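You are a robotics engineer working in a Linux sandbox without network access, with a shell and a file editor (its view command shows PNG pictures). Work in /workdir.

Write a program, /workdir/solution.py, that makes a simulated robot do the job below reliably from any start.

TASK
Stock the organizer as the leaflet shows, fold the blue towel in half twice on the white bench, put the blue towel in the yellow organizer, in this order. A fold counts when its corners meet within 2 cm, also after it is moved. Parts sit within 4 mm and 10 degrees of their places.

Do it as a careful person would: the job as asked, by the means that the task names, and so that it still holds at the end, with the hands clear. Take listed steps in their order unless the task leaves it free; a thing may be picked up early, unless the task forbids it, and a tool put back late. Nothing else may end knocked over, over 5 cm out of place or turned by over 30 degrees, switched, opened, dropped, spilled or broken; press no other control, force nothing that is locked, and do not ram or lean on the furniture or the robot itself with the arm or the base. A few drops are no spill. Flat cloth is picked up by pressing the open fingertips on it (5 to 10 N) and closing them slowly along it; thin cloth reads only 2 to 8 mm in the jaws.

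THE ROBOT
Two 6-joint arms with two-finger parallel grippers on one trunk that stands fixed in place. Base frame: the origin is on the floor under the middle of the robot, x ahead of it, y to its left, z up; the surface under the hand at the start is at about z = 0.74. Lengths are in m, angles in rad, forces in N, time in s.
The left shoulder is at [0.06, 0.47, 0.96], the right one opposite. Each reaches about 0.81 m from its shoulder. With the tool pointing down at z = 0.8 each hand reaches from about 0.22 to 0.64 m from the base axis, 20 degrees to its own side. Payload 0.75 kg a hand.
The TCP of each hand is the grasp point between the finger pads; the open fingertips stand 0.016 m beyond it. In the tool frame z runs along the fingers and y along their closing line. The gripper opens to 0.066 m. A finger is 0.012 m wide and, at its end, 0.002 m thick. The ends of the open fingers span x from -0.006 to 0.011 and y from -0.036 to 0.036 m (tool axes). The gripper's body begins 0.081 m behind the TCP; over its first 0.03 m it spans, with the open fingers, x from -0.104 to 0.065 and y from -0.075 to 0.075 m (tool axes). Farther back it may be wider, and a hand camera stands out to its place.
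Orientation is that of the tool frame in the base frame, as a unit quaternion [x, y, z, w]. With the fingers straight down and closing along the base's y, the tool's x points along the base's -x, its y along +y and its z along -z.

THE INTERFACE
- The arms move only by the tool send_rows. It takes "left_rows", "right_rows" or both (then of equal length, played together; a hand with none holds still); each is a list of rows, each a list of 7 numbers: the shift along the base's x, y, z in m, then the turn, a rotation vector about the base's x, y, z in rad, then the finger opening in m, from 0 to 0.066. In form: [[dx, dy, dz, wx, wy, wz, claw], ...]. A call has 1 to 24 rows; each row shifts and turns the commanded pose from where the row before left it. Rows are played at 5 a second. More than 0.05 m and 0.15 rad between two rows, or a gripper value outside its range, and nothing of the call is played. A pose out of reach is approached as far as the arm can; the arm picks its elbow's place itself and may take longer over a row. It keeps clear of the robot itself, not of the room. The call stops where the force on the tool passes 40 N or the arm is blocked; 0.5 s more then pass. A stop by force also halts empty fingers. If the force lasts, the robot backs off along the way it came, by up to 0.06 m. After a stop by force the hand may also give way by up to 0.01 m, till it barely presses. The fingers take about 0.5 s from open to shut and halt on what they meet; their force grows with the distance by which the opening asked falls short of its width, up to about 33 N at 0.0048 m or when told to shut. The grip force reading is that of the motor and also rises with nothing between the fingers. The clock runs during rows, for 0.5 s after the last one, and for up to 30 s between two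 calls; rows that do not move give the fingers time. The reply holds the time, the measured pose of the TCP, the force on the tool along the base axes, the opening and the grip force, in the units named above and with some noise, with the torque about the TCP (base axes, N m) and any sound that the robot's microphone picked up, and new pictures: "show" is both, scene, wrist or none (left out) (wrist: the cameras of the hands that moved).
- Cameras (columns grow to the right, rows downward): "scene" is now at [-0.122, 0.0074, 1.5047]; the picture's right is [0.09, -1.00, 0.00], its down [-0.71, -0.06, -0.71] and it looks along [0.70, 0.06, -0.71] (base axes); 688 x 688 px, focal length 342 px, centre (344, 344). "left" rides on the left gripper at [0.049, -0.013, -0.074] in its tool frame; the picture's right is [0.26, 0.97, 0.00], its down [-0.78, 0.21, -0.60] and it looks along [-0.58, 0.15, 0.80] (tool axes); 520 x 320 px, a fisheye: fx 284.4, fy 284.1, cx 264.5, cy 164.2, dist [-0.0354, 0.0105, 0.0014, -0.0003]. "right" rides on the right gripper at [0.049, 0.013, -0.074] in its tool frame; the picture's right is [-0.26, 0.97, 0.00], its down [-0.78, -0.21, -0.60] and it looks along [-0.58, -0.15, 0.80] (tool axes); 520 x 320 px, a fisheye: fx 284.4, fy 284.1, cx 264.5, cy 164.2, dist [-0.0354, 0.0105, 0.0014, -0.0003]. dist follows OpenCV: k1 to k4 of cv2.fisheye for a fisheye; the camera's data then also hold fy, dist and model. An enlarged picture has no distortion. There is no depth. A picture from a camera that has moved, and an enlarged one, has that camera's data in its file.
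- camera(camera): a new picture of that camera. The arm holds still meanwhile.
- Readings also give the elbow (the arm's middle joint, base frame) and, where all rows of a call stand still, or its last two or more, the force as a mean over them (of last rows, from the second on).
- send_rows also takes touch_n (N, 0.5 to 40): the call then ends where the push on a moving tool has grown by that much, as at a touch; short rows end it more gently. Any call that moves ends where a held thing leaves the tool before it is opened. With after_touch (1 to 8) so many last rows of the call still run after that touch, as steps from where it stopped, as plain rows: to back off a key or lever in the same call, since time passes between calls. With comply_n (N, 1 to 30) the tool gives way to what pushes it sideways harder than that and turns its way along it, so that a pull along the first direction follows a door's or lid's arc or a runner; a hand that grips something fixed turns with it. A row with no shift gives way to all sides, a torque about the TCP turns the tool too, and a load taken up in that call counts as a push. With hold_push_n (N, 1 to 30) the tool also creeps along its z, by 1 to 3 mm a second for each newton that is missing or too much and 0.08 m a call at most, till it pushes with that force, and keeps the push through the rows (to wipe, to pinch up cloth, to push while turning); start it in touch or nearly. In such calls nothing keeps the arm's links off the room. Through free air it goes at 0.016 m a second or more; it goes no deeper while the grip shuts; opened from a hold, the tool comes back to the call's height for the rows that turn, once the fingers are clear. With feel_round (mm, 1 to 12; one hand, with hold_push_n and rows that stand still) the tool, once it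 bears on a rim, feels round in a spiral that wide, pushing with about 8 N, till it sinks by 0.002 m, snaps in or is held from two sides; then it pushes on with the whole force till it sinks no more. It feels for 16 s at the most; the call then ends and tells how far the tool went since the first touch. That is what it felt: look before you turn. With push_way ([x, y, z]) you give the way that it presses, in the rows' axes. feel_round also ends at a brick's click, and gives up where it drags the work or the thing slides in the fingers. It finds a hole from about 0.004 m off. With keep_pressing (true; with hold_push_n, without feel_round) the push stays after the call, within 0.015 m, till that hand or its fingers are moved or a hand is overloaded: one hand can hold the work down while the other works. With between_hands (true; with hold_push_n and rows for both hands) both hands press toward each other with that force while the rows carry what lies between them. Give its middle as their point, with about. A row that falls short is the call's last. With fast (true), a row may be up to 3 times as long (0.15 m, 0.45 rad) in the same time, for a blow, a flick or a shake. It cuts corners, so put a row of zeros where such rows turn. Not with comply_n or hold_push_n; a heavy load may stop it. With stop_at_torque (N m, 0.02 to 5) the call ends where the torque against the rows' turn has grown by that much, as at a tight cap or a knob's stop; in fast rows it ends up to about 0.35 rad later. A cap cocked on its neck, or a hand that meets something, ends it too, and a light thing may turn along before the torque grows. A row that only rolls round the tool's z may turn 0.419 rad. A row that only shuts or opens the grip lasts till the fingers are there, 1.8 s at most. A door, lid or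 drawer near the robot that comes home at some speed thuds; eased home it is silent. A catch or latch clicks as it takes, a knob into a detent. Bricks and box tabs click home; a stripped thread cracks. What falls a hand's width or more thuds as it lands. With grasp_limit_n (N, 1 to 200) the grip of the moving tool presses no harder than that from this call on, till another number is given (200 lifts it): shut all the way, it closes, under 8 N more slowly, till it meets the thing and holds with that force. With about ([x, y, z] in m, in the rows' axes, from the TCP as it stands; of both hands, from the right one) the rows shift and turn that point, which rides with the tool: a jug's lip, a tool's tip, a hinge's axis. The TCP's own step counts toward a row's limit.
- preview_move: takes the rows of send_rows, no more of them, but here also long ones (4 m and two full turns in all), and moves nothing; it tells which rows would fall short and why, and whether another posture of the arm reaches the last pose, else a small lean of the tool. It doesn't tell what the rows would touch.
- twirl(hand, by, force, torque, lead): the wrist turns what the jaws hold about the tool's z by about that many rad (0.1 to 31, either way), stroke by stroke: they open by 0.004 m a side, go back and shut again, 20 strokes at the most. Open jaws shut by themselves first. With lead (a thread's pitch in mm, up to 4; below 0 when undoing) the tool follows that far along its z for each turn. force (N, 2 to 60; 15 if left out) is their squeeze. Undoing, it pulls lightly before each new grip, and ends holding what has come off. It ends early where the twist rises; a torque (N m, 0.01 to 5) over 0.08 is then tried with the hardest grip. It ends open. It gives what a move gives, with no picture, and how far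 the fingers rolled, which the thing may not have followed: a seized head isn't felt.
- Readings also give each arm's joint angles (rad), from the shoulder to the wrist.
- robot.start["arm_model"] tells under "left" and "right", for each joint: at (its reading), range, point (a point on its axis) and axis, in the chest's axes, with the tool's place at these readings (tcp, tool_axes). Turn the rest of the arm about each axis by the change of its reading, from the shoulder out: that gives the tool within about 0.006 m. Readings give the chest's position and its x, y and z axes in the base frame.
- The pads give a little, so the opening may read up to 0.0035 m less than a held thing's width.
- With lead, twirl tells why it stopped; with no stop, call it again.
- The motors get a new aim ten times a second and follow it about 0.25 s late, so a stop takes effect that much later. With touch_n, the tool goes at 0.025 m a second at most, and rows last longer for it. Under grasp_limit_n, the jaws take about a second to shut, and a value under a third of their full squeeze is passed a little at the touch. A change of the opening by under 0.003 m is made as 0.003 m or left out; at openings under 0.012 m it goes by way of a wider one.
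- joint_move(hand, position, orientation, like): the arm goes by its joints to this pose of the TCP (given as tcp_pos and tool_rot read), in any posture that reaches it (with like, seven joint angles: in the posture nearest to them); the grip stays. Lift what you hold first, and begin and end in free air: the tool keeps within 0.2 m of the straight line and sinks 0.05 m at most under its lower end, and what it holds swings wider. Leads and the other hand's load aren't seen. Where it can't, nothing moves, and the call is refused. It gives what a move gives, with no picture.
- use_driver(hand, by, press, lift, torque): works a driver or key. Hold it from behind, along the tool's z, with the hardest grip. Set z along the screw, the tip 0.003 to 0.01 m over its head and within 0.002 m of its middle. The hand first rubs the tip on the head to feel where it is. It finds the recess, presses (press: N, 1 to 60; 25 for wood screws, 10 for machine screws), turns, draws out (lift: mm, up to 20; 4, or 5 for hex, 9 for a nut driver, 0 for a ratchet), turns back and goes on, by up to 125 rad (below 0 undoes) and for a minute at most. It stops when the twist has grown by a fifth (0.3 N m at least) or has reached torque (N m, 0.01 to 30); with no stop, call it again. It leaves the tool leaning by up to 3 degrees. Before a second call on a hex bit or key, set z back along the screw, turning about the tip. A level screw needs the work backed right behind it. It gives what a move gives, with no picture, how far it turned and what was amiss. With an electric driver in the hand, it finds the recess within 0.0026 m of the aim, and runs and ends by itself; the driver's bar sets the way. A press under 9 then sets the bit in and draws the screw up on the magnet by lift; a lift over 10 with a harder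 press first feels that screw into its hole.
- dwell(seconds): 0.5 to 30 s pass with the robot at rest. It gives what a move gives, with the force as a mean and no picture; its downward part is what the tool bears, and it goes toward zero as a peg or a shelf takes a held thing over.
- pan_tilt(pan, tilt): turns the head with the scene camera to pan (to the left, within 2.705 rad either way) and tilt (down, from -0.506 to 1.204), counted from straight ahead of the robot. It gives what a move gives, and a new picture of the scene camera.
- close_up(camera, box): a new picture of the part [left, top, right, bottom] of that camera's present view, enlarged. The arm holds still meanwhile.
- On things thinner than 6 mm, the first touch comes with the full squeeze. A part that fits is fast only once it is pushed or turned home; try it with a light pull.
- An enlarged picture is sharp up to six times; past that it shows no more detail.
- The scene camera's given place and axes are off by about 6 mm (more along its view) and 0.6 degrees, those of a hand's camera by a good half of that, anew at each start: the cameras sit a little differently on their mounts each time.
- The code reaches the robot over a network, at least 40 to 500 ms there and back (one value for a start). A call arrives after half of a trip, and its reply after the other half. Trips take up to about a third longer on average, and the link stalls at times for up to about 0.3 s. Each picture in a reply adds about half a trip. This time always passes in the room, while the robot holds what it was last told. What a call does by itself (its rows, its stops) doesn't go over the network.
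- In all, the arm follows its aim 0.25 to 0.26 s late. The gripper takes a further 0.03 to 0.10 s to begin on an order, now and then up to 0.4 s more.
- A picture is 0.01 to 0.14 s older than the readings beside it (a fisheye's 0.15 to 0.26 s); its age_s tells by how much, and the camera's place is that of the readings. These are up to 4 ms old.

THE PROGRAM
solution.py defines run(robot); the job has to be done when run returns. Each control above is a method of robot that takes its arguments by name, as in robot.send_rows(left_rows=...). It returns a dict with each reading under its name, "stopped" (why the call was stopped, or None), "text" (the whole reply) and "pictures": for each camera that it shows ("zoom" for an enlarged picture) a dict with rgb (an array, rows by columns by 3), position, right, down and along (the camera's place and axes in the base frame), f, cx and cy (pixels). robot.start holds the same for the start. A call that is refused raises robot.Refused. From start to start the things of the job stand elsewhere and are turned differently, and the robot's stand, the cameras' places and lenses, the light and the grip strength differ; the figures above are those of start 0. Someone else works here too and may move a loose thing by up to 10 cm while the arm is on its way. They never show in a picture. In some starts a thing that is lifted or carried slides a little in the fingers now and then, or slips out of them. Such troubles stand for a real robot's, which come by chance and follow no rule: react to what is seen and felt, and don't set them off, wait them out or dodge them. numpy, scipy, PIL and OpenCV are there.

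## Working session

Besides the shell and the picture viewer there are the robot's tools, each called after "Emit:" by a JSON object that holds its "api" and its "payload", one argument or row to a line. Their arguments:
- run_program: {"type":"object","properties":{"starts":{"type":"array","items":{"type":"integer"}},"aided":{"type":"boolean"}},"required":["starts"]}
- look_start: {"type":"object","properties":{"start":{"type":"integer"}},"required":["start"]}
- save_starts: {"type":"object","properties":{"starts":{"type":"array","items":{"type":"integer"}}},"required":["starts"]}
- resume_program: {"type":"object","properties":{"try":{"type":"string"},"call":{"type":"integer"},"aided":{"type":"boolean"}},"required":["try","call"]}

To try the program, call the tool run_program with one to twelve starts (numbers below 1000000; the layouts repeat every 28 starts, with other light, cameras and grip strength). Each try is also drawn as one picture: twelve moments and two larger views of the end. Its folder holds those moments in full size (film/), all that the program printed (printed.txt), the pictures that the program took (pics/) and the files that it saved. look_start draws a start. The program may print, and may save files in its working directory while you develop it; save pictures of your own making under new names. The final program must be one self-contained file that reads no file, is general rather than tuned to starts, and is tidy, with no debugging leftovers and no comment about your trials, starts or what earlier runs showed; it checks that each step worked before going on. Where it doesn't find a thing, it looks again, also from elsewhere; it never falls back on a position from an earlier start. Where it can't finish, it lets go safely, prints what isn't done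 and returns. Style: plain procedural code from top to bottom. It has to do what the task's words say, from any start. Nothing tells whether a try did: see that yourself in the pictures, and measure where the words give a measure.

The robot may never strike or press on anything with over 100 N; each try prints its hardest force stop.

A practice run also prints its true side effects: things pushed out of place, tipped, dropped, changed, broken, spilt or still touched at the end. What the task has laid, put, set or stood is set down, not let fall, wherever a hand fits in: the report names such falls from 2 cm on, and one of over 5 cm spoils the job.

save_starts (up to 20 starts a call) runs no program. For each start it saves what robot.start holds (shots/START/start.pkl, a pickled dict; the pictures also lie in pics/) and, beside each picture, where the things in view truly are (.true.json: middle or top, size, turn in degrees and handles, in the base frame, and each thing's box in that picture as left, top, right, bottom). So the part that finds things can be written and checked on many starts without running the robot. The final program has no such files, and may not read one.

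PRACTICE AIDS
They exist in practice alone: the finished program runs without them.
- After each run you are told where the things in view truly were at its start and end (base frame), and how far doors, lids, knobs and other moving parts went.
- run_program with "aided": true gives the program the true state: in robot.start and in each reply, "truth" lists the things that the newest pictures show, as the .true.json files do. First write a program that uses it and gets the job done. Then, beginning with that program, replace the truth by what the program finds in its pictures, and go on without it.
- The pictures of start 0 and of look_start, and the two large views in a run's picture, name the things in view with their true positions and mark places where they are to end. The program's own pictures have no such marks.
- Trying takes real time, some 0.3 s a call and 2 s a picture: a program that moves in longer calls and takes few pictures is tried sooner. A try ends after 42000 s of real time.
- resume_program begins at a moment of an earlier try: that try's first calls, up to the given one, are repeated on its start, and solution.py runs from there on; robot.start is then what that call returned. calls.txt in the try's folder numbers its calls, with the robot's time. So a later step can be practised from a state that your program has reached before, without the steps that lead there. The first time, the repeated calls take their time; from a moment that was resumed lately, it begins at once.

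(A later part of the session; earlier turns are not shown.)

```bash
cd /workdir; sed -n 1,330p dev/p5_towel.py
```

```text
# ---------------------------------------------------------------- seeing the towel

CLOTH = BENCH + 0.002
SIDES = np.array([0.297, 0.333])
# Where the towel is, where grips on it have failed, toward which heading its corners lie while it is folded, whether it has
# yet been lifted, which ways it was dragged, and how often it was handled: in all, and since pulls and other tries last helped.
TOWEL = {'middle': np.array([0.5, 0.3]), 'missed': [], 'loose': None, 'fresh': True, 'drags': [], 'steps': 0, 'pulls': 0, 'tries': 0}


def is_blue(rgb):
    colour = cv2.GaussianBlur(rgb.astype(np.float32), (0, 0), 0.7)
    return (colour[..., 2] > 1.25 * colour[..., 0] + 4) & (colour[..., 2] > 1.05 * colour[..., 1])


def area_of(outline):
    return cross(outline, np.roll(outline, -1, 0)).sum() / 2


def centre_of(outline):
    ahead = np.roll(outline, -1, 0)
    return cross(outline, ahead) @ (outline + ahead) / (6 * area_of(outline))


def towel_outline(camera):
    """The outline of the towel on the bench, counterclockwise in steps of 2 mm."""
    grid = level_grid((0.55, 0.2), 0.68, 0.001, CLOTH)[260:-300]
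    blue = is_blue(sample(camera, grid)) & (grid[..., :2] @ TOP['inward'][1] > TOP['edges'][1])
    blue = cv2.morphologyEx(blue.astype(np.uint8), cv2.MORPH_CLOSE, np.ones((3, 3)))
    contours = cv2.findContours(blue, cv2.RETR_EXTERNAL, cv2.CHAIN_APPROX_NONE)[0]
    contour = max(contours, key=cv2.contourArea, default=None)
    if contour is None or cv2.contourArea(contour) < 4000:
        return None
    points = grid[contour[:, 0, 1], contour[:, 0, 0], :2]
    points = (np.roll(points, 1, 0) + points + np.roll(points, -1, 0)) / 3
    if area_of(points) < 0:
        points = points[::-1]
    along = np.r_[0, np.cumsum(norm(np.diff(points, axis=0)))]
    return np.column_stack([np.interp(np.arange(0, along[-1], 0.002), along, points[:, k]) for k in (0, 1)])


def outline_corners(outline):
    """The points of the outline that can be taken between the fingers, with how much each is like a true corner."""
    ahead, behind = np.roll(outline, -14, 0) - outline, np.roll(outline, 14, 0) - outline
    angles = np.arctan2(cross(ahead, behind), (ahead * behind).sum(1)) % (2 * np.pi)
    found = []
    for index in np.argsort(angles):
        if angles[index] > 2.45:
            break
        if any(norm(outline[index] - other['point']) < 0.04 for other in found):
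            continue
        straight = []
        for way in (1, -1):
            side = outline[(index + way * np.arange(2, 160)) % len(outline)]
            lengths = [n for n in range(8, 158, 6) if np.abs(cross(side[:n] - side[0], unit(side[n] - side[0]))).max() < 0.004]
            straight.append(0.002 * max(lengths, default=4))
        square = np.exp(-((angles[index] - np.pi / 2) / 0.6) ** 2)
        found.append({'point': outline[index], 'inward': unit(unit(ahead[index]) + unit(behind[index])),
                      'angle': angles[index], 'straight': straight,
                      'quality': square * (0.4 + 0.3 * sum(min(length / 0.15, 1) for length in straight))})
    return found


def edge_length(pair):
    return norm(pair['left']['point'] - pair['right']['point'])


def frame_of(pair):
    """The ways along the edge between two corners, from right to left, and away from the robot."""
    along = unit(pair['left']['point'] - pair['right']['point'])
    return along, np.array([along[1], -along[0]])


def box_of(outline):
    """The smallest box round an outline: its middle, its long and short side and the long one's heading."""
    middle, (a, b), angle = cv2.minAreaRect(outline.astype(np.float32))
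    return np.array(middle), max(a, b), min(a, b), np.radians(angle) + np.pi / 2 * (b > a)


def fit_sides(outline):
    """Where the outline's four sides meet, counterclockwise from near right, how much of each corner is missing, and how crooked the sides are."""
    middle, _, _, angle = box_of(outline)
    turn = rot_z(wrap(4 * angle) / 4)[:2, :2]
    local = (outline - middle) @ turn
    room, lines, crooked = np.abs(local).max(0) - np.abs(local), [], 0
    for axis, sign in ((0, -1), (1, -1), (0, 1), (1, 1)):
        points = local[(sign * local[:, axis] > 0) & (room[:, axis] < 0.06) & (room[:, 1 - axis] > 0.035)]
        if len(points) < 20:
            return None, np.full(4, np.inf), np.inf
        slope, offset = np.polyfit(points[:, 1 - axis], points[:, axis], 1)
        crooked = max(crooked, np.abs(points[:, axis] - slope * points[:, 1 - axis] - offset).max())
        lines.append(np.r_[np.roll([1, -slope], axis), -offset])
    meets = np.cross(lines, np.roll(lines, -1, 0))
    corners = middle + meets[:, :2] / meets[:, 2:] @ turn.T
    return corners, cKDTree(outline).query(corners)[0], crooked


def side_lengths(corners):
    """The lengths of the near, right, far and left side."""
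    return norm(corners - np.roll(corners, 1, 0))


def look_at_towel(robot):
    """The towel's outline in the scene camera's view."""
    stand_aside(robot)
    middle = at(TOWEL['middle'], CLOTH)
    for half in (0.25, 0.36, 0.6, 0.3):
        camera = scene_zoom(robot, middle, half)
        outline = towel_outline(camera)
        if outline is not None:
            middle = at(centre_of(outline), CLOTH)
            pixels = project(camera, np.column_stack([outline, np.full(len(outline), CLOTH)]))
            if pixels.min() > 4 and (pixels.max(0) < np.subtract(camera['rgb'].shape[1::-1], 5)).all():
                TOWEL['middle'] = middle[:2]
                TOWEL['camera'] = camera  #dev
                learn_offset(outline)  #dev
                return outline
    raise GiveUp('the towel is not to be seen')


def corner_in(camera, corner, within=0.025):
    """Where a camera shows this corner, or None."""
    grid = level_grid(corner['point'], within + 0.007, 0.0005, CLOTH)
    blue = cv2.morphologyEx(is_blue(sample(camera, grid)).astype(np.uint8), cv2.MORPH_OPEN, np.ones((3, 3)))
    shifts = grid[blue > 0, :2] - corner['point']
    if len(shifts) < 200:
        return None
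    depth = shifts @ corner['inward'] + 0.3 * np.abs(cross(shifts, corner['inward']))
    shift = shifts[depth < depth.min() + 0.001].mean(0)
    return corner['point'] + shift if norm(shift) < within else None


def edge_in(camera, point, front, level=CLOTH):
    """How far beyond a point a camera shows the towel's edge that faces this heading. Or None."""
    steps = np.stack(np.meshgrid(np.arange(0.025, -0.025, -0.0005), np.arange(-0.025, 0.025, 0.001)), -1)
    blue = is_blue(sample(camera, on_organizer(steps, level, np.r_[point, front])))
    rows = blue.any(1) & ~blue[:, 0]
    return np.percentile(steps[0, np.argmax(blue[rows], 1), 0], 70) if rows.sum() > 15 else None


def stack_spread(camera, corner, inward, level):
    """How far apart a camera shows the layers at a corner of the folded towel, along its two sides:
    from the steps in the outline, and from the dark lines that edges draw on the layers under them."""
    steps = np.stack(np.meshgrid(*[np.arange(-0.03, 0.07, 0.0005)] * 2, indexing='ij'), -1)
    patch = sample(camera, on_organizer(steps, level, np.r_[corner, inward - np.pi / 4]))
    blue = cv2.morphologyEx(is_blue(patch).astype(np.uint8), cv2.MORPH_CLOSE, np.ones((5, 5)))
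    if blue.mean() < 0.1:
        return np.full(2, np.inf)
    rim = max(cv2.findContours(blue, cv2.RETR_EXTERNAL, cv2.CHAIN_APPROX_NONE)[0], key=cv2.contourArea)[:, 0, ::-1].astype(float)
    rim = sum(np.roll(rim if area_of(rim) > 0 else rim[::-1], shift, 0) for shift in (-1, 0, 1)) / 3
    ahead, behind = unit(np.roll(rim, -7, 0) - rim), unit(np.roll(rim, 7, 0) - rim)
    found = rim[(cross(ahead, behind) > 0) & ((ahead * behind).sum(1) > -0.77) & (rim.max(1) < 190)]
    if not len(found):
        return np.full(2, np.inf)
    grey, inmost = cv2.GaussianBlur(patch.sum(2).astype(np.float32), (0, 0), 0.8), found.max(0)
    for axis, shape in enumerate(((1, 9), (9, 1))):
        dark = cv2.blur(cv2.morphologyEx(grey, cv2.MORPH_BLACKHAT, np.ones(shape)) / grey.clip(1), shape)
        dark = np.moveaxis((dark > 0.08) & (blue > 0), axis, 0)[min(int(found[:, axis].max()) + 16, 190):][:50]
        inmost[1 - axis] = max(inmost[1 - axis], np.median((dark * np.arange(len(blue))).max(1)))
    return 0.0005 * (inmost - found.min(0))


def spread_at(robot, corners, k, level=CLOTH):
    """How far apart the layers lie at one of the four corners, along the side that follows it and the one before it."""
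    inward = bearing(unit(corners[[(k + 1) % 4, k - 1]] - corners[k]).sum(0))
    camera = scene_zoom(robot, at(corners[k] + 0.028 * heading(inward), level), 0.075)
    dump(camera, 'stack'); log('   stack', k, stack_spread(camera, corners[k], inward, level).round(3))
    return stack_spread(camera, corners[k], inward, level)


# ---------------------------------------------------------------- handling cloth

BODY_RIMS = np.array([np.add(middle, np.multiply(half, (x, y, 1))) for middle, half in BODY for x in (-1, 1)
                      for y in np.linspace(-1, 1, int(half[1] / 0.012) + 1)])


def leaning(hand, point, axes, toward, angles, tip=None):
    """The poses with the fingertips at a point that lean further by these angles toward a heading, and which of them are possible."""
    axes = rot_z(toward) @ rot_y(-angles) @ rot_z(-toward) @ axes
    positions = point - np.einsum('nij,nj->ni', axes, low_tip(axes) if tip is None else tip + 0 * axes[:, 0])
    fine = reaches(hand, positions, axes) & reaches(hand, positions - 0.008 * UP, axes)
    return positions, axes, fine & (sunk(TOP['heights'], BODY_RIMS, positions, axes) < -0.006)


def reaching(hand, point, yaw, lean=0, pitch=0, toward=None, most=1.2, tip=None):
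    """The pose with the fingertips at a point that leans so much, or more or less toward a heading as the reach asks for. Or None."""
    toward = bearing(point - SHOULDER[hand]) if toward is None else toward
    more = np.arange(-max(lean, 0), most, 0.02)
    positions, axes, fine = leaning(hand, point, rot_y(pitch) @ tool(yaw, lean), toward, more, tip)
    best = np.argmin(np.abs(more) + 25 * strain(hand, positions, axes) + 10 * ~fine)
    return (positions[best], axes[best]) if fine.any() else None


def level_tips(hand, point, yaw, lean=0, most=0.8):
    """As reaching, with both fingertips at the same height."""
    outward = heading(yaw) @ (point - SHOULDER[hand])[:2] > 0
    return reaching(hand, point, yaw, lean, 0, yaw if outward else yaw + np.pi, most - lean if outward else min(most, 0.5))


def effort(hand, pose):
    return np.arccos(min(-pose[1][2, 2], 1)) + 15 * strain(hand, *pose)


def rolled(pose, yaw, angle):
    """The pose turned about its fingertips so that the finger to the left of the heading yaw stands higher."""
    axes = rot(angle * at(heading(yaw), 0)) @ pose[1]
    return pose[0] + (pose[1] - axes) @ low_tip(axes), axes


def tips(hand):
    return point_of(hand, ARM[hand]['tip'])


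def holds_cloth(hand):
    return 'tip' in ARM[hand] and ARM[hand]['width'] > 0.0008


def follow_on(robot, paths, **options):
    """Follows the paths to their ends, also where the joints' friction is read as a force and stops the call."""
    count, done = max(map(len, paths.values())), 0
    paths = {hand: [tcp(hand)] + path + path[-1:] * (count - len(path)) for hand, path in paths.items()}
    for _ in range(3):
        reply = follow(robot, {hand: path[done + 1:] for hand, path in paths.items()}, **options)
        if not reply['stopped']:
            break
        done = min(np.argmin(sum(norm([pose[0] for pose in path] - tcp(hand)[0]) for hand, path in paths.items())), count - 1)
    return reply


def hover(robot, grips, show='wrist'):
    """Brings each hand's open fingertips over the pose of its grip. Returns the hands' cameras."""
    paths = {}
    for hand, grip in grips.items():
        (position, axes), path = grip['pose'], [tcp(hand)]
        if norm((path[0][0] - position)[:2]) > 0.05:
            path += line(hand, path[-1], (at(position, 0.89) - 0.03 * axes[:, 2] * [1, 1, 0], axes), 0.048)
        paths[hand] = path[1:] + line(hand, path[-1], (position + 0.035 * UP, axes), 0.048)
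        ARM[hand]['grip'] = grip['opening']
    if not show:
        return follow_on(robot, paths)
    pictures = follow_on(robot, {hand: path + path[-1:] * 3 for hand, path in paths.items()}, show=show)['pictures']
    return {hand: hand_camera(pictures[hand], hand, ARM[hand]['read'], ARM[hand]['error']) if hand in pictures
            else hand_view(robot, hand) for hand in grips}


def press_down(robot, grips, within=None):
    """Sets the fingertips down from just over their poses, making up for where the joints' friction leaves them."""
    poses = {hand: grip['pose'] for hand, grip in grips.items()}
    follow(robot, {hand: line(hand, tcp(hand), (position + (0.005 if within else 0.01) * UP, axes), 0.02) for hand, (position, axes) in poses.items()})
    for hand, (position, axes) in poses.items() if within else ():
        log('    over', mm(tcp(hand)[0] - position))
        aim(robot, hand, low_tip(axes), position + axes @ low_tip(axes), within)
        log('    aimed', mm(tcp(hand)[0] + tcp(hand)[1] @ low_tip(axes) - position - axes @ low_tip(axes)))
    depths = {hand: np.interp(norm(tcp(hand)[0] - SHOULDER[hand]), [0.35, 0.55], [0.004, 0.007]) for hand in grips}
    if within:
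        follow(robot, {hand: [(at(tcp(hand)[0], position[2] - depths[hand] / 2), tcp(hand)[1])] for hand, (position, _) in poses.items()})
    else:
        follow(robot, {hand: line(hand, tcp(hand), (position - at(0.5 * (tcp(hand)[0] - position), depths[hand]), axes), 0.007)
                       for hand, (position, axes) in poses.items()})
    for hand, grip in grips.items():
        ARM[hand].update(tip=low_tip(grip['pose'][1]), yaw=grip['yaw'], lean=grip.get('lean', 0), pitch=0, inner=grip.get('inner', 0))
    log('    down', *[(mm(tips(hand) - p - a @ low_tip(a)), mm(turn_between(a, tcp(hand)[1]))) for hand, (p, a) in poses.items()])


def bear_down(robot, grips, push):
    """Builds up the push under the fingertips and makes up for how the soft arms bend under it, so that both fingers bear alike."""
    for turns, ahead in enumerate((push, 0, 0, 0, 0)):
        commands, slants = {}, []
        for hand, grip in grips.items():
            (position, axes), outward = tcp(hand), at(unit((tcp(hand)[0] - SHOULDER[hand])[:2]), 0)
            slants.append(axes[2, 1] - grip['pose'][1][2, 1])
            turn = 0.002 * ahead * np.cross(UP, outward) + 1.3 * slants[-1] * np.cross(UP, axes[:, 1])
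            commands[hand] = [(-0.0008 * share * ahead * outward, rot(share * turn) @ DOWN) for share in (0, 0.3, 0.6, 1, 1)]
        log('    bear', *[(mm(tips(hand) - grip['pose'][0] - grip['pose'][1] @ ARM[hand]['tip']), mm(slant), int(ARM[hand]['force'][2])) for slant, (hand, grip) in zip(slants, grips.items())])
        if turns > 1 and np.abs(slants).max() < 0.004:
            break
        send(robot, commands, {hand: [ARM[hand]['grip']] * 4 for hand in grips}, hold_push_n=push, push_way=[0, 0, -1])


def rub(robot, goals, push, step=0.007):
    """Moves each hand's fingers slowly to an opening while their tips press and drift by a shift."""
    start = {hand: ARM[hand]['grip'] for hand in goals}
    shares = np.linspace(0, 1, int(max(abs(opening - start[hand]) for hand, (opening, _) in goals.items()) / step) + 2)
    for _ in range(3):
        shares = np.r_[shares[0], shares[0], shares, 1]
        reply = send(robot, {hand: [(share * at(drift, 0), DOWN) for share in shares] for hand, (_, drift) in goals.items()},
                     {hand: start[hand] + (opening - start[hand]) * shares[1:] for hand, (opening, _) in goals.items()},
                     hold_push_n=push, push_way=[0, 0, -1])
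        if not reply['stopped']:
            break
        done = min((ARM[hand]['width'] - start[hand]) / (opening - start[hand]) for hand, (opening, _) in goals.items())
        shares = np.unique(np.r_[shares[shares > done], 1])
    for hand, (opening, _) in goals.items():
        ARM[hand]['slack'][1], ARM[hand]['grip'] = 1, opening
    log('    rubbed', *[(mm(tips(hand)), ARM[hand]['width']) for hand in goals])


def raise_tips(robot, hands, height):
    follow_on(robot, {hand: line(hand, tcp(hand), (tcp(hand)[0] + (BENCH + height - tips(hand)[2]) * UP, tcp(hand)[1]), 0.012)
                      for hand in hands})


def leave_cloth(robot, hands):
    """Raises the hands, which open wide once they are off the cloth."""
    level = max(tips(hand)[2] for hand in hands) - BENCH
    if min(ARM[hand]['grip'] for hand in hands) < 0.045:
        raise_tips(robot, hands, level + 0.012)
        send(robot, {hand: [ARM[hand]['read']] * 2 for hand in hands}, {hand: [0.05] for hand in hands})
    raise_tips(robot, hands, level + 0.05)
    for hand in hands:
        del ARM[hand]['tip']


def let_go(robot, hands, opening=0.03):
    send(robot, {hand: [ARM[hand]['read']] * 3 for hand in hands}, {hand: [0.012, opening] for hand in hands})
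    leave_cloth(robot, hands)


def close_on_cloth(robot, grips, push=7, step=0.007):
    """Presses the open fingertips down and closes them slowly. Tells whether all of them hold cloth, and else lets go."""
    press_down(robot, grips)
    rub(robot, {hand: (0, grip['drift']) for hand, grip in grips.items()}, push, step)
    raise_tips(robot, grips, 0.014)
    log('    closed', *[(hand, ARM[hand]['width'], nearest_true(tips(hand))) for hand in grips])
    if all(map(holds_cloth, grips)):
        return True
    let_go(robot, list(grips))
    return False
```

```bash
cd /workdir; sed -n 330,803p dev/p5_towel.py
```

```text
def gather(robot, grips, push):
    """Pinches up a ridge midway between each hand's fingertips. Shut in one go, they take a lower layer too."""
    press_down(robot, grips, 0.001)
    bear_down(robot, grips, push)
    for _ in range(3):
        t0 = TRUTH['time']  #dev
        reply = send(robot, {hand: [ARM[hand]['read']] * 2 for hand in grips}, {hand: [0] for hand in grips})
        log('    shut %.1f' % (TRUTH['time'] - t0), *[(mm(tips(hand) - grip['pose'][0] - grip['pose'][1] @ ARM[hand]['tip']), ARM[hand]['width'], int(ARM[hand]['force'][2])) for hand, grip in grips.items()])
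        if not reply['stopped']:
            break
    for hand in grips:
        ARM[hand]['slack'][1], ARM[hand]['grip'] = 1, 0
    raise_tips(robot, grips, 0.008)


def gather_twofold(robot, grips, end, way):
    """Pinches up both layers, first at the open side. There the lower one may stay behind, and with it the end
    that lies at this point and faces this way. Tells whether the hands have both layers."""
    gather(robot, {'left': grips['left']}, 19)
    camera = scene_zoom(robot, at(end, CLOTH), 0.08)
    moved = edge_in(camera, end - 0.008 * way, bearing(way))
    log('   seed', gathers(), ARM['left']['width'], moved and mm(moved - 0.008))
    if not holds_cloth('left') or (moved is not None and moved > -0.0015):
        return False
    gather(robot, {'right': grips['right']}, 19)
    return holds_cloth('right')


def clear_of_other(hand, pose):
    return all(hands_gap(pose, tcp(other)) > 0.015 for other in ARM if other != hand and holds_cloth(other))


def grip_yaw(hand, corner, turn, across=False):
    """The yaw for taking a corner that is then turned by so much, closing along its middle line or across it. Or None."""
    point, options = at(corner['point'] + (0.024 if across else 0.008) * corner['inward'], CLOTH), []
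    outward = bearing(point - SHOULDER[hand])
    for skew in (0, 0.25, -0.25) + (0.5, -0.5) * across:
        for half in (0, np.pi):
            yaw = outward + wrap(bearing(corner['inward']) + np.pi / 2 * (not across) + skew + half - outward)
            pose = level_tips(hand, point, yaw, most=0.8 if across else 0.5)
            twist = max(abs(yaw - outward), abs(yaw + turn - outward))
            if pose is not None and twist < 2.6 and clear_of_other(hand, pose):
                options.append((effort(hand, pose) + abs(skew) + 0.1 * twist, yaw))
    return min(options, default=(0, None))[1]


def can_take(hand, corner, turn):
    free = room_at(corner['point']) > 0.01 and organizer_gap(corner['point']) > 0.035
    return ((free or beyond_tray(corner['point'] + 0.03 * corner['inward']) < -0.025)
            and any(grip_yaw(hand, corner, turn, across) is not None for across in (False, True)))


def nip(robot, hand, corner, turn):
    """Takes a corner by its tip, with one finger on the cloth and the other pressed on the bench just outside it."""
    corner, yaw = dict(corner), grip_yaw(hand, corner, turn)
    if yaw is None:
        return False
    side = np.sign(heading(yaw + np.pi / 2) @ corner['inward'])
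    for bite in (0.026, 0.03):
        middle = bite * corner['inward'] - (bite + 0.01) / 2 * side * heading(yaw + np.pi / 2)
        pose = level_tips(hand, at(corner['point'] + middle, CLOTH), yaw, most=0.56)
        grip = {'pose': pose, 'yaw': yaw, 'opening': bite + 0.01, 'drift': (0, 0)}
        seen = None if pose is None else corner_in(hover(robot, {hand: grip})[hand], corner)
        if seen is None:
            log('   nip: not seen', hand, pose is None)
            break
        log('   nip', hand, 'seen', mm(seen - corner['point']), 'effort %.2f' % effort(hand, pose), nearest_true(at(seen, CLOTH)))
        grip['pose'] = rolled((pose[0] + at(seen - corner['point'], 0), pose[1]), yaw, 0.05 * side)
        grip['inner'] = side
        if close_on_cloth(robot, {hand: grip}, step=0.013):
            return True
        corner['point'] = seen
    return False


def pinch(robot, hand, corner, turn, inset=0.026, opening=OPEN):
    """Takes a corner with a finger on either side of it."""
    yaw = grip_yaw(hand, corner, turn, across=True)
    pose = None if yaw is None else level_tips(hand, at(corner['point'] + inset * corner['inward'], CLOTH), yaw)
    if pose is None:
        return False
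    log('   pinch', hand, 'effort %.2f' % effort(hand, pose), nearest_true(at(corner['point'], CLOTH)))
    grip = {'pose': pose, 'yaw': yaw, 'opening': opening, 'drift': (0, 0)}
    seen = corner_in(hover(robot, {hand: grip})[hand], corner)
    if seen is not None:
        grip['pose'] = pose[0] + at(seen - corner['point'], 0), pose[1]
    return close_on_cloth(robot, {hand: grip}, step=0.01)


def take_corner(robot, hand, corner, turn):
    if nip(robot, hand, corner, turn) or pinch(robot, hand, corner, turn) or pinch(robot, hand, corner, turn, 0.036):
        return True
    TOWEL['missed'].append(corner['point'])
    return False


def take_top_corner(robot, hand, corner, turn):
    """Takes only the uppermost layer at a corner, if it can."""
    return pinch(robot, hand, corner, turn, 0.03, 0.04) or take_corner(robot, hand, corner, turn)


def cloth_path(hand, points):
    """The poses that bring the holding fingertips to these points (x, y, z, yaw, lean, pitch), as far as they reach."""
    path = [tcp(hand)]
    for point in np.array(points):
        outward = bearing(point[:3] - SHOULDER[hand])
        pose = reaching(hand, point[:3], np.clip(point[3], outward - 2.6, outward + 2.6), *point[4:], tip=ARM[hand]['tip'])
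        if pose is None: log('    OUT OF REACH', hand, point)  #dev
        path.append(pose or path[-1])
    return path[1:]


def lead_cloth(robot, ways, step=0.03):
    """Leads the held cloth through each hand's points (x, y, z, yaw and maybe lean and pitch). Tells whether all of them still hold it."""
    starts = {hand: [*tips(hand), ARM[hand]['yaw'], ARM[hand]['lean'], ARM[hand]['pitch']] for hand in ways}
    ways = {hand: np.array([starts[hand]] + [[*point, *starts[hand][len(point):]] for point in way]) for hand, way in ways.items()}
    lengths = np.max([norm(np.diff(way, axis=0) * [1, 1, 1, 0.2, 0.2, 0.2]) for way in ways.values()], axis=0)
    along = np.r_[0, np.cumsum(lengths + 1e-6)]
    shares, paths = np.linspace(0, along[-1], int(along[-1] / step) + 2)[1:], {}
    for hand, way in ways.items():
        paths[hand] = cloth_path(hand, np.column_stack([np.interp(shares, along, column) for column in way.T]))
        ARM[hand]['yaw'], ARM[hand]['lean'], ARM[hand]['pitch'] = way[-1, 3:]
    follow_on(robot, paths)
    return all(map(holds_cloth, ways))


def smooth_out(robot, hands):
    """Sets the held corners down where they are and lets go, stroking those that are held by their tips outward."""
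    for _ in range(2):
        if max(abs(tips(hand)[2] - CLOTH - 0.004) for hand in hands) > 0.003:
            lead_cloth(robot, {hand: [[*tips(hand)[:2], CLOTH + 0.004, ARM[hand]['yaw']]] for hand in hands}, 0.012)
    send(robot, {hand: [ARM[hand]['read']] * 2 for hand in hands}, {hand: [0.012 if ARM[hand]['inner'] else 0.05] for hand in hands})
    ends = {hand: tips(hand)[:2] - 0.019 * ARM[hand]['inner'] * heading(ARM[hand]['yaw'] + np.pi / 2) for hand in hands if ARM[hand]['inner']}
    if ends:
        lead_cloth(robot, {hand: [[*end, CLOTH + z, ARM[hand]['yaw']] for z in (0.003, -0.003)] for hand, end in ends.items()}, 0.007)
    leave_cloth(robot, hands)


def shove(robot, point, end, turn, level=CLOTH):
    """Presses the open fingertips on the towel and slides and turns it with them. Tells whether a hand reaches."""
    shares = np.linspace(0, 1, int(max(norm(end - point) / 0.02, abs(turn) / 0.1)) + 2)

    def path(hand, yaw, shares):
        return [level_tips(hand, at(point + share * (end - point), level), yaw + share * turn) for share in shares]

    options = []
    for hand in ARM:
        for yaw in bearing((point + end) / 2 - SHOULDER[hand][:2]) - turn / 2 + np.linspace(-1.2, 1.2, 9):
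            poses = path(hand, yaw, np.linspace(0, 1, 7))
            if all(pose is not None for pose in poses):
                options.append((max(effort(hand, pose) for pose in poses), hand, yaw))
    if not options:
        return False
    _, hand, yaw = min(options)
    poses = [pose for pose in path(hand, yaw, shares) if pose is not None]
    grips = {hand: {'pose': (poses[0][0] + 0.002 * UP, poses[0][1]), 'yaw': yaw, 'opening': OPEN}}
    hover(robot, grips)
    press_down(robot, grips)
    lower = min(tips(hand)[2] - level - 0.002, 0.01) * UP
    follow(robot, {hand: [(position + lower, axes) for position, axes in poses[:1] + poses]}, hold_push_n=14, push_way=[0, 0, -1])
    log('   shoved', hand, mm(tcp(hand)[0] - poses[-1][0]), mm(turn_between(poses[-1][1], tcp(hand)[1])), ARM[hand]['force'])
    leave_cloth(robot, [hand])
    TOWEL['middle'] = end
    return True


def hands_gap(left, right):
    points = gripper_points(0.03)[::3]
    return cKDTree(left[0] + points @ left[1].T).query(right[0] + points @ right[1].T)[0].min()


def wheel(robot, middle, axis, half, place, turn):
    """Presses a hand on each end of the towel, so far from its middle along the heading axis,
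    and slides and turns it with both, keeping it taut. Tells whether they reach."""
    def path(hand, yaw, count):
        return [reaching(hand, at(middle + share * (place - middle) + SIDE[hand] * (half + min(0.03 * share, 0.007)) * heading(axis + share * turn),
                                  CLOTH), yaw + share * turn, most=0.9) for share in np.linspace(0, 1, count)]

    options = {hand: [(yaw, path(hand, yaw, 6)) for yaw in axis + np.arange(-4, 4) * np.pi / 4] for hand in ARM}
    options = {hand: [(yaw, poses) for yaw, poses in found if None not in poses and abs(yaw_of(hand, poses[-1]) - yaw_of(hand, poses[0]) - turn) < 1]
               for hand, found in options.items()}
    choices = [(min(min(map(hands_gap, left, right)), 0.06) - 0.01 * max(effort('left', pose) for pose in left)
                - 0.01 * max(effort('right', pose) for pose in right) - 0.002 * (abs(yaw_of('left', left[0])) + abs(yaw_of('right', right[0]) - 1)), a, b)
               for a, left in options['left'] for b, right in options['right'] if min(map(hands_gap, left, right)) > 0.025]
    if not choices:
        return False
    yaws = dict(zip(ARM, max(choices)[1:]))
    paths = {hand: path(hand, yaw, int(max(norm(place - middle) / 0.02, abs(turn) / 0.1)) + 4) for hand, yaw in yaws.items()}
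    log('   wheel', max(choices), axis, turn)
    grips = {hand: {'pose': (poses[0][0] + 0.002 * UP, poses[0][1]), 'yaw': yaws[hand], 'opening': 0} for hand, poses in paths.items()}
    hover(robot, grips, None)
    press_down(robot, grips)
    follow(robot, {hand: [(position + min(tips(hand)[2] - CLOTH - 0.002, 0.01) * UP, axes) for position, axes in poses[:1] * 2 + poses]
                   for hand, poses in paths.items()}, hold_push_n=8, push_way=[0, 0, -1])
    log('   wheeled', *[(mm(tcp(hand)[0] - paths[hand][-1][0]), ARM[hand]['force']) for hand in ARM])
    leave_cloth(robot, list(ARM))
    TOWEL['middle'] = place
    return True


# ---------------------------------------------------------------- pulling the towel open

def room_at(points):
    """How far points are inside the free part of the bench."""
    return np.min([bench_margin(points), organizer_gap(points), leaflet_gap(points)], axis=0)


def worth_trying(outline):
    """The outline's corners other than the ends of a fold, those counting less where a grip has failed."""
    return [dict(corner, quality=corner['quality'] * 0.2 ** sum(norm(corner['point'] - point) < 0.03 for point in TOWEL['missed']))
            for corner in outline_corners(outline) if TOWEL['loose'] is None or corner['inward'] @ heading(TOWEL['loose']) < -0.4]


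def within_reach(hand, points):
    return (0.2 < norm(points - SHOULDER[hand][:2])) & (norm(points - SHOULDER[hand][:2]) < 0.655)


def trail(body, way, lengths):
    """A flat thing is dragged by a point, its middle lying at body from there. Returns its turn and its travel."""
    arm = 1.2 * norm(body)
    before = wrap(bearing(-body) - way)
    after = 2 * np.arctan(np.tan(before / 2) * np.exp(-lengths / arm))
    return after - before, lengths + arm * np.log(np.cos(before / 2) ** 2 / np.cos(after / 2) ** 2)


def possible_drags(hand, hull, centre, corner):
    """For each drag by this corner that the room allows: its end, the towel's turn and the towel's travel."""
    point, lengths, drags = corner['point'], np.arange(0.04, 0.5, 0.025), []
    least = min(room_at(hull).min() - 0.02, 0.0)
    for way in bearing(point - centre) + np.radians(np.arange(-90, 91, 10)):
        turns, travels = trail(centre - point, way, lengths)
        ends = point + lengths[:, None] * heading(way)
        hulls = ends[:, None] + (hull - point) @ np.swapaxes(rot_z(turns), 1, 2)[:, :2, :2]
        fine = (room_at(hulls).min(1) > least) & (room_at(ends) > 0.035) & within_reach(hand, ends) & (organizer_gap(ends) > 0.055)
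        for k in range(np.argmin(np.r_[fine, False])):
            drags.append({'hand': hand, 'corner': corner, 'end': ends[k], 'turn': turns[k], 'travel': travels[k],
                          'way': way, 'hull': hulls[k], 'body': centre - point})
    return drags


def carried(drag, points):
    return drag['end'] + (points - drag['corner']['point']) @ rot_z(drag['turn'])[:2, :2].T


def plan_drag(outline):
    """The drag that pulls out the most cloth or brings a corner to the right hand, also counting the next one. Or None."""
    hull = cv2.approxPolyDP(cv2.convexHull(outline.astype(np.float32)), 0.006, True)[:, 0].astype(float)
    centre, corners = centre_of(outline), worth_trying(outline)
    for corner in corners:
        out = unit(corner['point'] - centre)
        corner['short'] = max(norm(SIDES) - np.ptp(hull @ out), 0)
        corner['fresh'] = 1 / (1 + 3 * sum(weight * max(out @ way, 0) ** 4 for way, weight in TOWEL['drags']))

    def gain(drag):
        corner, right = drag['corner'], SHOULDER['right'][:2]
        spread = min(drag['travel'], 1.6 * corner['short'] + 0.02, 0.28)
        handed = ramp(norm(drag['end'] - right), 0.68, 0.6) - ramp(norm(corner['point'] - right), 0.68, 0.6)
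        return corner['quality'] * corner['fresh'] * (spread + 0.25 * max(handed, 0)) * (1 - 0.25 * abs(drag['turn']))

    best = (0, None)
    for corner in corners:
        hand = next((hand for hand in ARM if can_take(hand, corner, 0)), None)
        drags = sorted(possible_drags(hand, hull, centre, corner) if hand else [], key=lambda drag: -gain(drag))
        for drag in drags[:6] + drags[6::12]:
            later = [0]
            for other in corners:
                moved = dict(other, point=carried(drag, other['point']))
                if other is not corner and other['quality'] > 0.25 and within_reach('left', moved['point']) and room_at(moved['point']) > 0.01:
                    later += map(gain, possible_drags('left', drag['hull'], carried(drag, centre), moved))
            score = gain(drag) + 0.3 * max(later) + 0.1 * min(room_at(drag['hull']).min(), 0)
            if score > best[0]:
                best = (score, drag)
    return best[1]


def drag_towel(robot, drag):
    """Drags the towel low over the bench by a corner, which pulls out what is tucked under."""
    hand, corner = drag['hand'], drag['corner']
    if not take_corner(robot, hand, corner, drag['turn']):
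        return
    start, way = tips(hand)[:2], []
    length = norm(drag['end'] - start)
    for gone in np.linspace(0, length, 8)[1:]:
        way.append([*(start + gone * unit(drag['end'] - start)), CLOTH + min(0.014, 0.004 + 0.2 * (length - gone)),
                    ARM[hand]['yaw'] + trail(drag['body'], drag['way'], gone)[0]])
    lead_cloth(robot, {hand: way})
    smooth_out(robot, [hand])
    TOWEL.update(middle=carried(drag, corner['point'] + drag['body']), missed=[],
                 drags=[(rot_z(drag['turn'])[:2, :2] @ way, 0.6 * weight) for way, weight in TOWEL['drags'] + [(-unit(drag['body']), 1.6)]])


# ---------------------------------------------------------------- spreading the towel

def turn_for(pair):
    return wrap(np.pi / 2 - bearing(pair['left']['point'] - pair['right']['point']))


def best_pair(outline):
    """The two corners, one for each hand, that most likely are the ends of one edge. Returns that likelihood too."""
    corners, best = worth_trying(outline), (0, None)
    for pair in ({'right': right, 'left': left} for right in corners for left in corners if left is not right):
        edge, turn = bearing(pair['left']['point'] - pair['right']['point']), turn_for(pair)
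        angles = np.array([wrap(edge - bearing(pair['right']['inward'])), wrap(bearing(pair['left']['inward']) - edge - np.pi)])
        square = np.exp(-np.sum(((angles * np.sign(angles.sum()) - np.pi / 4) / 0.55) ** 2))
        score = (np.sqrt(pair['left']['quality'] * pair['right']['quality']) * (0.25 + 0.75 * square) * (1 - 0.1 * abs(turn))
                 * np.interp(edge_length(pair), [0.18, 0.27, 0.305, 0.32, 0.34, 0.36], [0, 1, 1, 0.8, 0.8, 0])
                 * np.prod([ramp(norm(pair[hand]['point'] - SHOULDER[hand][:2]), 0.95, 0.58) for hand in ARM]))
        if score > best[0] and abs(turn) < 1.9 and all(can_take(hand, pair[hand], turn) for hand in ARM):
            best = (score, pair)
    return best


def corner_again(robot, corner):
    """The corner as it lies now that the towel may have been shifted."""
    outline = towel_outline(scene_zoom(robot, at(corner['point'], CLOTH), 0.25))
    alike = [other for other in (outline_corners(outline) if outline is not None else [])
             if other['inward'] @ corner['inward'] > 0.7 and norm(other['point'] - corner['point']) < 0.07]
    return min(alike, key=lambda other: norm(other['point'] - corner['point']), default=corner)


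def take_anywhere(robot, outline, take):
    """Takes the towel with one hand, by its best corner if one can be reached."""
    corners = sorted(worth_trying(outline), key=lambda corner: -corner['quality'])
    for hand in ARM:
        for corner in corners:
            if corner['quality'] > 0.1 and can_take(hand, corner, 0):
                return take(robot, hand, corner, 0)
    inside = outline[::10] + 0.03 * unit(centre_of(outline) - outline[::10])
    for hand in ARM:
        for point in inside[np.argsort(-room_at(inside))]:
            yaw = bearing(point - SHOULDER[hand][:2])
            pose = level_tips(hand, at(point, CLOTH + 0.003), yaw)
            if (pose is not None and (room_at(point) > 0.02 or beyond_tray(point) < -0.04)
                    and all(norm(point - missed) > 0.03 for missed in TOWEL['missed'])):
                grips = {hand: {'pose': pose, 'yaw': yaw, 'opening': OPEN, 'drift': (0, 0)}}
                hover(robot, grips)
                TOWEL['missed'].append(point)
                return close_on_cloth(robot, grips, step=0.013)
    if not TOWEL['missed']:
        raise GiveUp('the towel lies out of reach')
    TOWEL['missed'].clear()


def take_end(robot, hand, way, turn):
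    """Takes the corner of the towel that lies farthest along a way, while the other hand holds on. Returns where the towel ends."""
    outline = look_at_towel(robot)
    end = outline[np.argmax(outline @ way)]
    corners = [corner for corner in outline_corners(outline) if (end - corner['point']) @ way < 0.04 and can_take(hand, corner, turn)]
    snap('end', [(end + 0.05 * way, end)])
    if corners:
        take_corner(robot, hand, max(corners, key=lambda corner: corner['point'] @ way + 0.04 * corner['quality']), turn)
    return end


def fold_corner():
    """Where the towel's near right corner is to lie for folding."""
    x = max(TOP['edges'][0] + 0.04, 0.3)
    return np.array([x, max(organizer_corners()[:, 1].max() + 0.04, np.interp(x, [0.3, 0.4], [0.01, -0.04]))])


def hang_out(robot, hand, x, y):
    """Lifts the towel by one hand till it hangs free over a place, which leaves a true corner lowest,
    and lays that end out toward the other hand. Tells whether the hand still holds it."""
    start, yaw = tips(hand), ARM[hand]['yaw']
    end = -0.5 * SIDE[hand] + np.clip(yaw + 0.5 * SIDE[hand], -1.2, 1.2)
    ARM[hand].update(lean=0, pitch=0)
    stand_aside(robot)
    lead_cloth(robot, {hand: [[*start[:2], max(start[2], BENCH + 0.12), yaw], [x, max(start[1], y - 0.1), BENCH + 0.35, end],
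                              [x, y, BENCH + 0.46, end]]}, 0.04)
    note(robot.dwell(seconds=1))
    TOWEL['middle'] = np.array([x + 0.05, y + 0.1 * SIDE[hand]])
    return lead_cloth(robot, {hand: [[x, y + SIDE[hand] * out, BENCH + z, end] for out, z in ((0.045, 0.39), (0.17, 0.24), (0.2, 0.2))]})


def span():
    return norm(tips('left') - tips('right'))


def lead_edge(robot, stations, width, y, step=0.03):
    """Carries the edge held by both hands through stations (x, z over the bench), square to the robot, so wide and about y."""
    edge = tips('left') - tips('right')
    start = np.r_[(tips('left') + tips('right')) / 2, norm(edge[:2]), wrap(bearing(edge) - np.pi / 2)]
    goals = np.array([[x, y, BENCH + z, width, 0] for x, z in stations])
    states = np.vstack([np.linspace(start, goals[0], 7)[1:], goals[1:]])
    return lead_cloth(robot, {hand: [[*(state[:2] + SIDE[hand] * state[3] / 2 * heading(state[4] + np.pi / 2)), state[2],
                                      ARM[hand]['yaw'] + state[4] - start[4]] for state in states] for hand in ARM}, step)


def hang_taut(robot, widest):
    """Lifts the towel by both hands and parts them till it holds them back. Tells whether they still hold it."""
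    def part(step):
        before = span()
        lead_cloth(robot, {'left': [[*(tips('left') + [0, step, 0]), ARM['left']['yaw']]]}, 0.008)
        log('     part', mm(span()), mm(span() - before))
        return span() - before

    (near, right), width, gains = fold_corner(), np.clip(span() - 0.01, 0.2, 0.29), [0.015]
    level = max(BENCH + 0.08, *(tips(hand)[2] for hand in ARM))
    if (lead_cloth(robot, {hand: [[*tips(hand)[:2], level, ARM[hand]['yaw']]] for hand in ARM})
            and lead_edge(robot, [(near, 0.33)], width, right + 0.012 + width / 2, 0.04)):
        while span() < widest and np.mean(gains[-2:]) > 0.0122:
            gains.append(part(0.015))
        part(-0.006)
    log('   taut', mm(span()), [ARM[hand]['width'] for hand in ARM], *[nearest_true(tips(hand)) for hand in ARM])
    return all(map(holds_cloth, ARM))


def near_edge(y):
    return (TOP['edges'][0] - TOP['inward'][0, 1] * y) / TOP['inward'][0, 0]


def lay_over_edge(robot, hang, width, y, beyond, pitch=0):
    """Lowers the end of what hangs so long from the hands in front of the bench, if there is a gap, and draws it onto the bench
    till the hands are so far beyond its edge. So it comes to lie smooth, with nothing tucked under. With the left fingers
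    pitched back, the layers between them bend less and stay even. Tells whether both hands still hold it."""
    edge = max(near_edge(y), 0.25)
    x, rest = (max(edge - 0.055, 0.215), hang - 0.06) if near_edge(y) > 0.228 else (0.24, hang + 0.01)
    end = min(edge + beyond, 0.045 + np.sqrt(0.73 ** 2 - (y - width / 2 + 0.47) ** 2))
    lead_edge(robot, [(x + 0.04, max(hang + 0.005, rest)), (x - 0.005, max(hang + 0.005, rest))], width, y)
    if pitch:
        lead_cloth(robot, {'left': [[*tips('left'), ARM['left']['yaw'], ARM['left']['lean'], pitch]]})
    note(robot.dwell(seconds=0.6))
    lead_edge(robot, [(x, rest)], width, y, 0.02)
    TOWEL['middle'] = np.array([end - hang / 2, y])
    return lead_edge(robot, [(edge + 0.25 * rest, 0.82 * rest), (min(edge + 0.68 * rest, end - 0.06), 0.45 * rest + 0.01),
                             (min(edge + rest, end - 0.04), 0.035), (end - 0.025, 0.016), (end, 0.01)], width, y, 0.025)


def holders(robot):
    """The hands that hold the towel. One that has lost it opens and rises."""
    for hand in ARM:
        if 'tip' in ARM[hand] and not holds_cloth(hand):
            let_go(robot, [hand])
    return list(filter(holds_cloth, ARM))


def spread_towel(robot):
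    """Goes from any hold on the towel to the two corners of one edge, and lays it out with them far from the robot.
    Held by one point, its lowest corner is the opposite one; held by both of these, its lowest corner shares an edge with each."""
    opposite, shift = False, np.zeros(2)
    for _ in range(6):
        hands = holders(robot)
        if hands:
            TOWEL.update(loose=None, missed=[], drags=[], fresh=False)
        if len(hands) == 1:
            other, opposite = 'right' if hands == ['left'] else 'left', True
            place = fold_corner() + [0.06, 0.08 + 0.04 * SIDE[other]]
            if hang_out(robot, hands[0], *(place + shift)):
                end = take_end(robot, other, heading(SIDE[other] * np.pi / 2), 0)
                shift = np.clip(shift + place - end, -0.08, 0.04) * (not holds_cloth(other))
        elif hands and hang_taut(robot, 0.38 if opposite else 0.312):
            width, y, opposite = span(), fold_corner()[1] + 0.012 + span() / 2, False
            length = SIDES[int(width < 0.29)]
            if width > 0.328:
                if lay_over_edge(robot, 0.25, width, y, 0.29):
                    smooth_out(robot, ['left'])
                    take_end(robot, 'left', heading(-2.75), -0.8)
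            elif lay_over_edge(robot, length - 0.01, width, y, length + 0.012):
                for hand in ARM:
                    ARM[hand]['inner'] = abs(ARM[hand]['inner']) * np.sign(heading(ARM[hand]['yaw'] + np.pi / 2) @ [-1, -SIDE[hand]])
                return smooth_out(robot, list(ARM))
    hands = holders(robot)
    if hands:
        lead_cloth(robot, {hand: [[*(fold_corner() + [0.16, 0.2 + 0.14 * SIDE[hand]]), BENCH + 0.02, ARM[hand]['yaw']]] for hand in hands})
        smooth_out(robot, hands)


def pull_in(robot, outline):
    """Draws a towel that hangs over the bench's near edge farther onto it. Tells whether there was room."""
    middle, way = centre_of(outline), min(room_at(outline[outline[:, 0] > outline[:, 0].mean()] + [0.07, 0]).min() + 0.06, 0.07)
    point = middle + [0.25 * np.ptp(outline[:, 0]), 0]
    return way > 0.02 and any(shove(robot, place, place + [way, 0], 0) for place in (point, middle))
```

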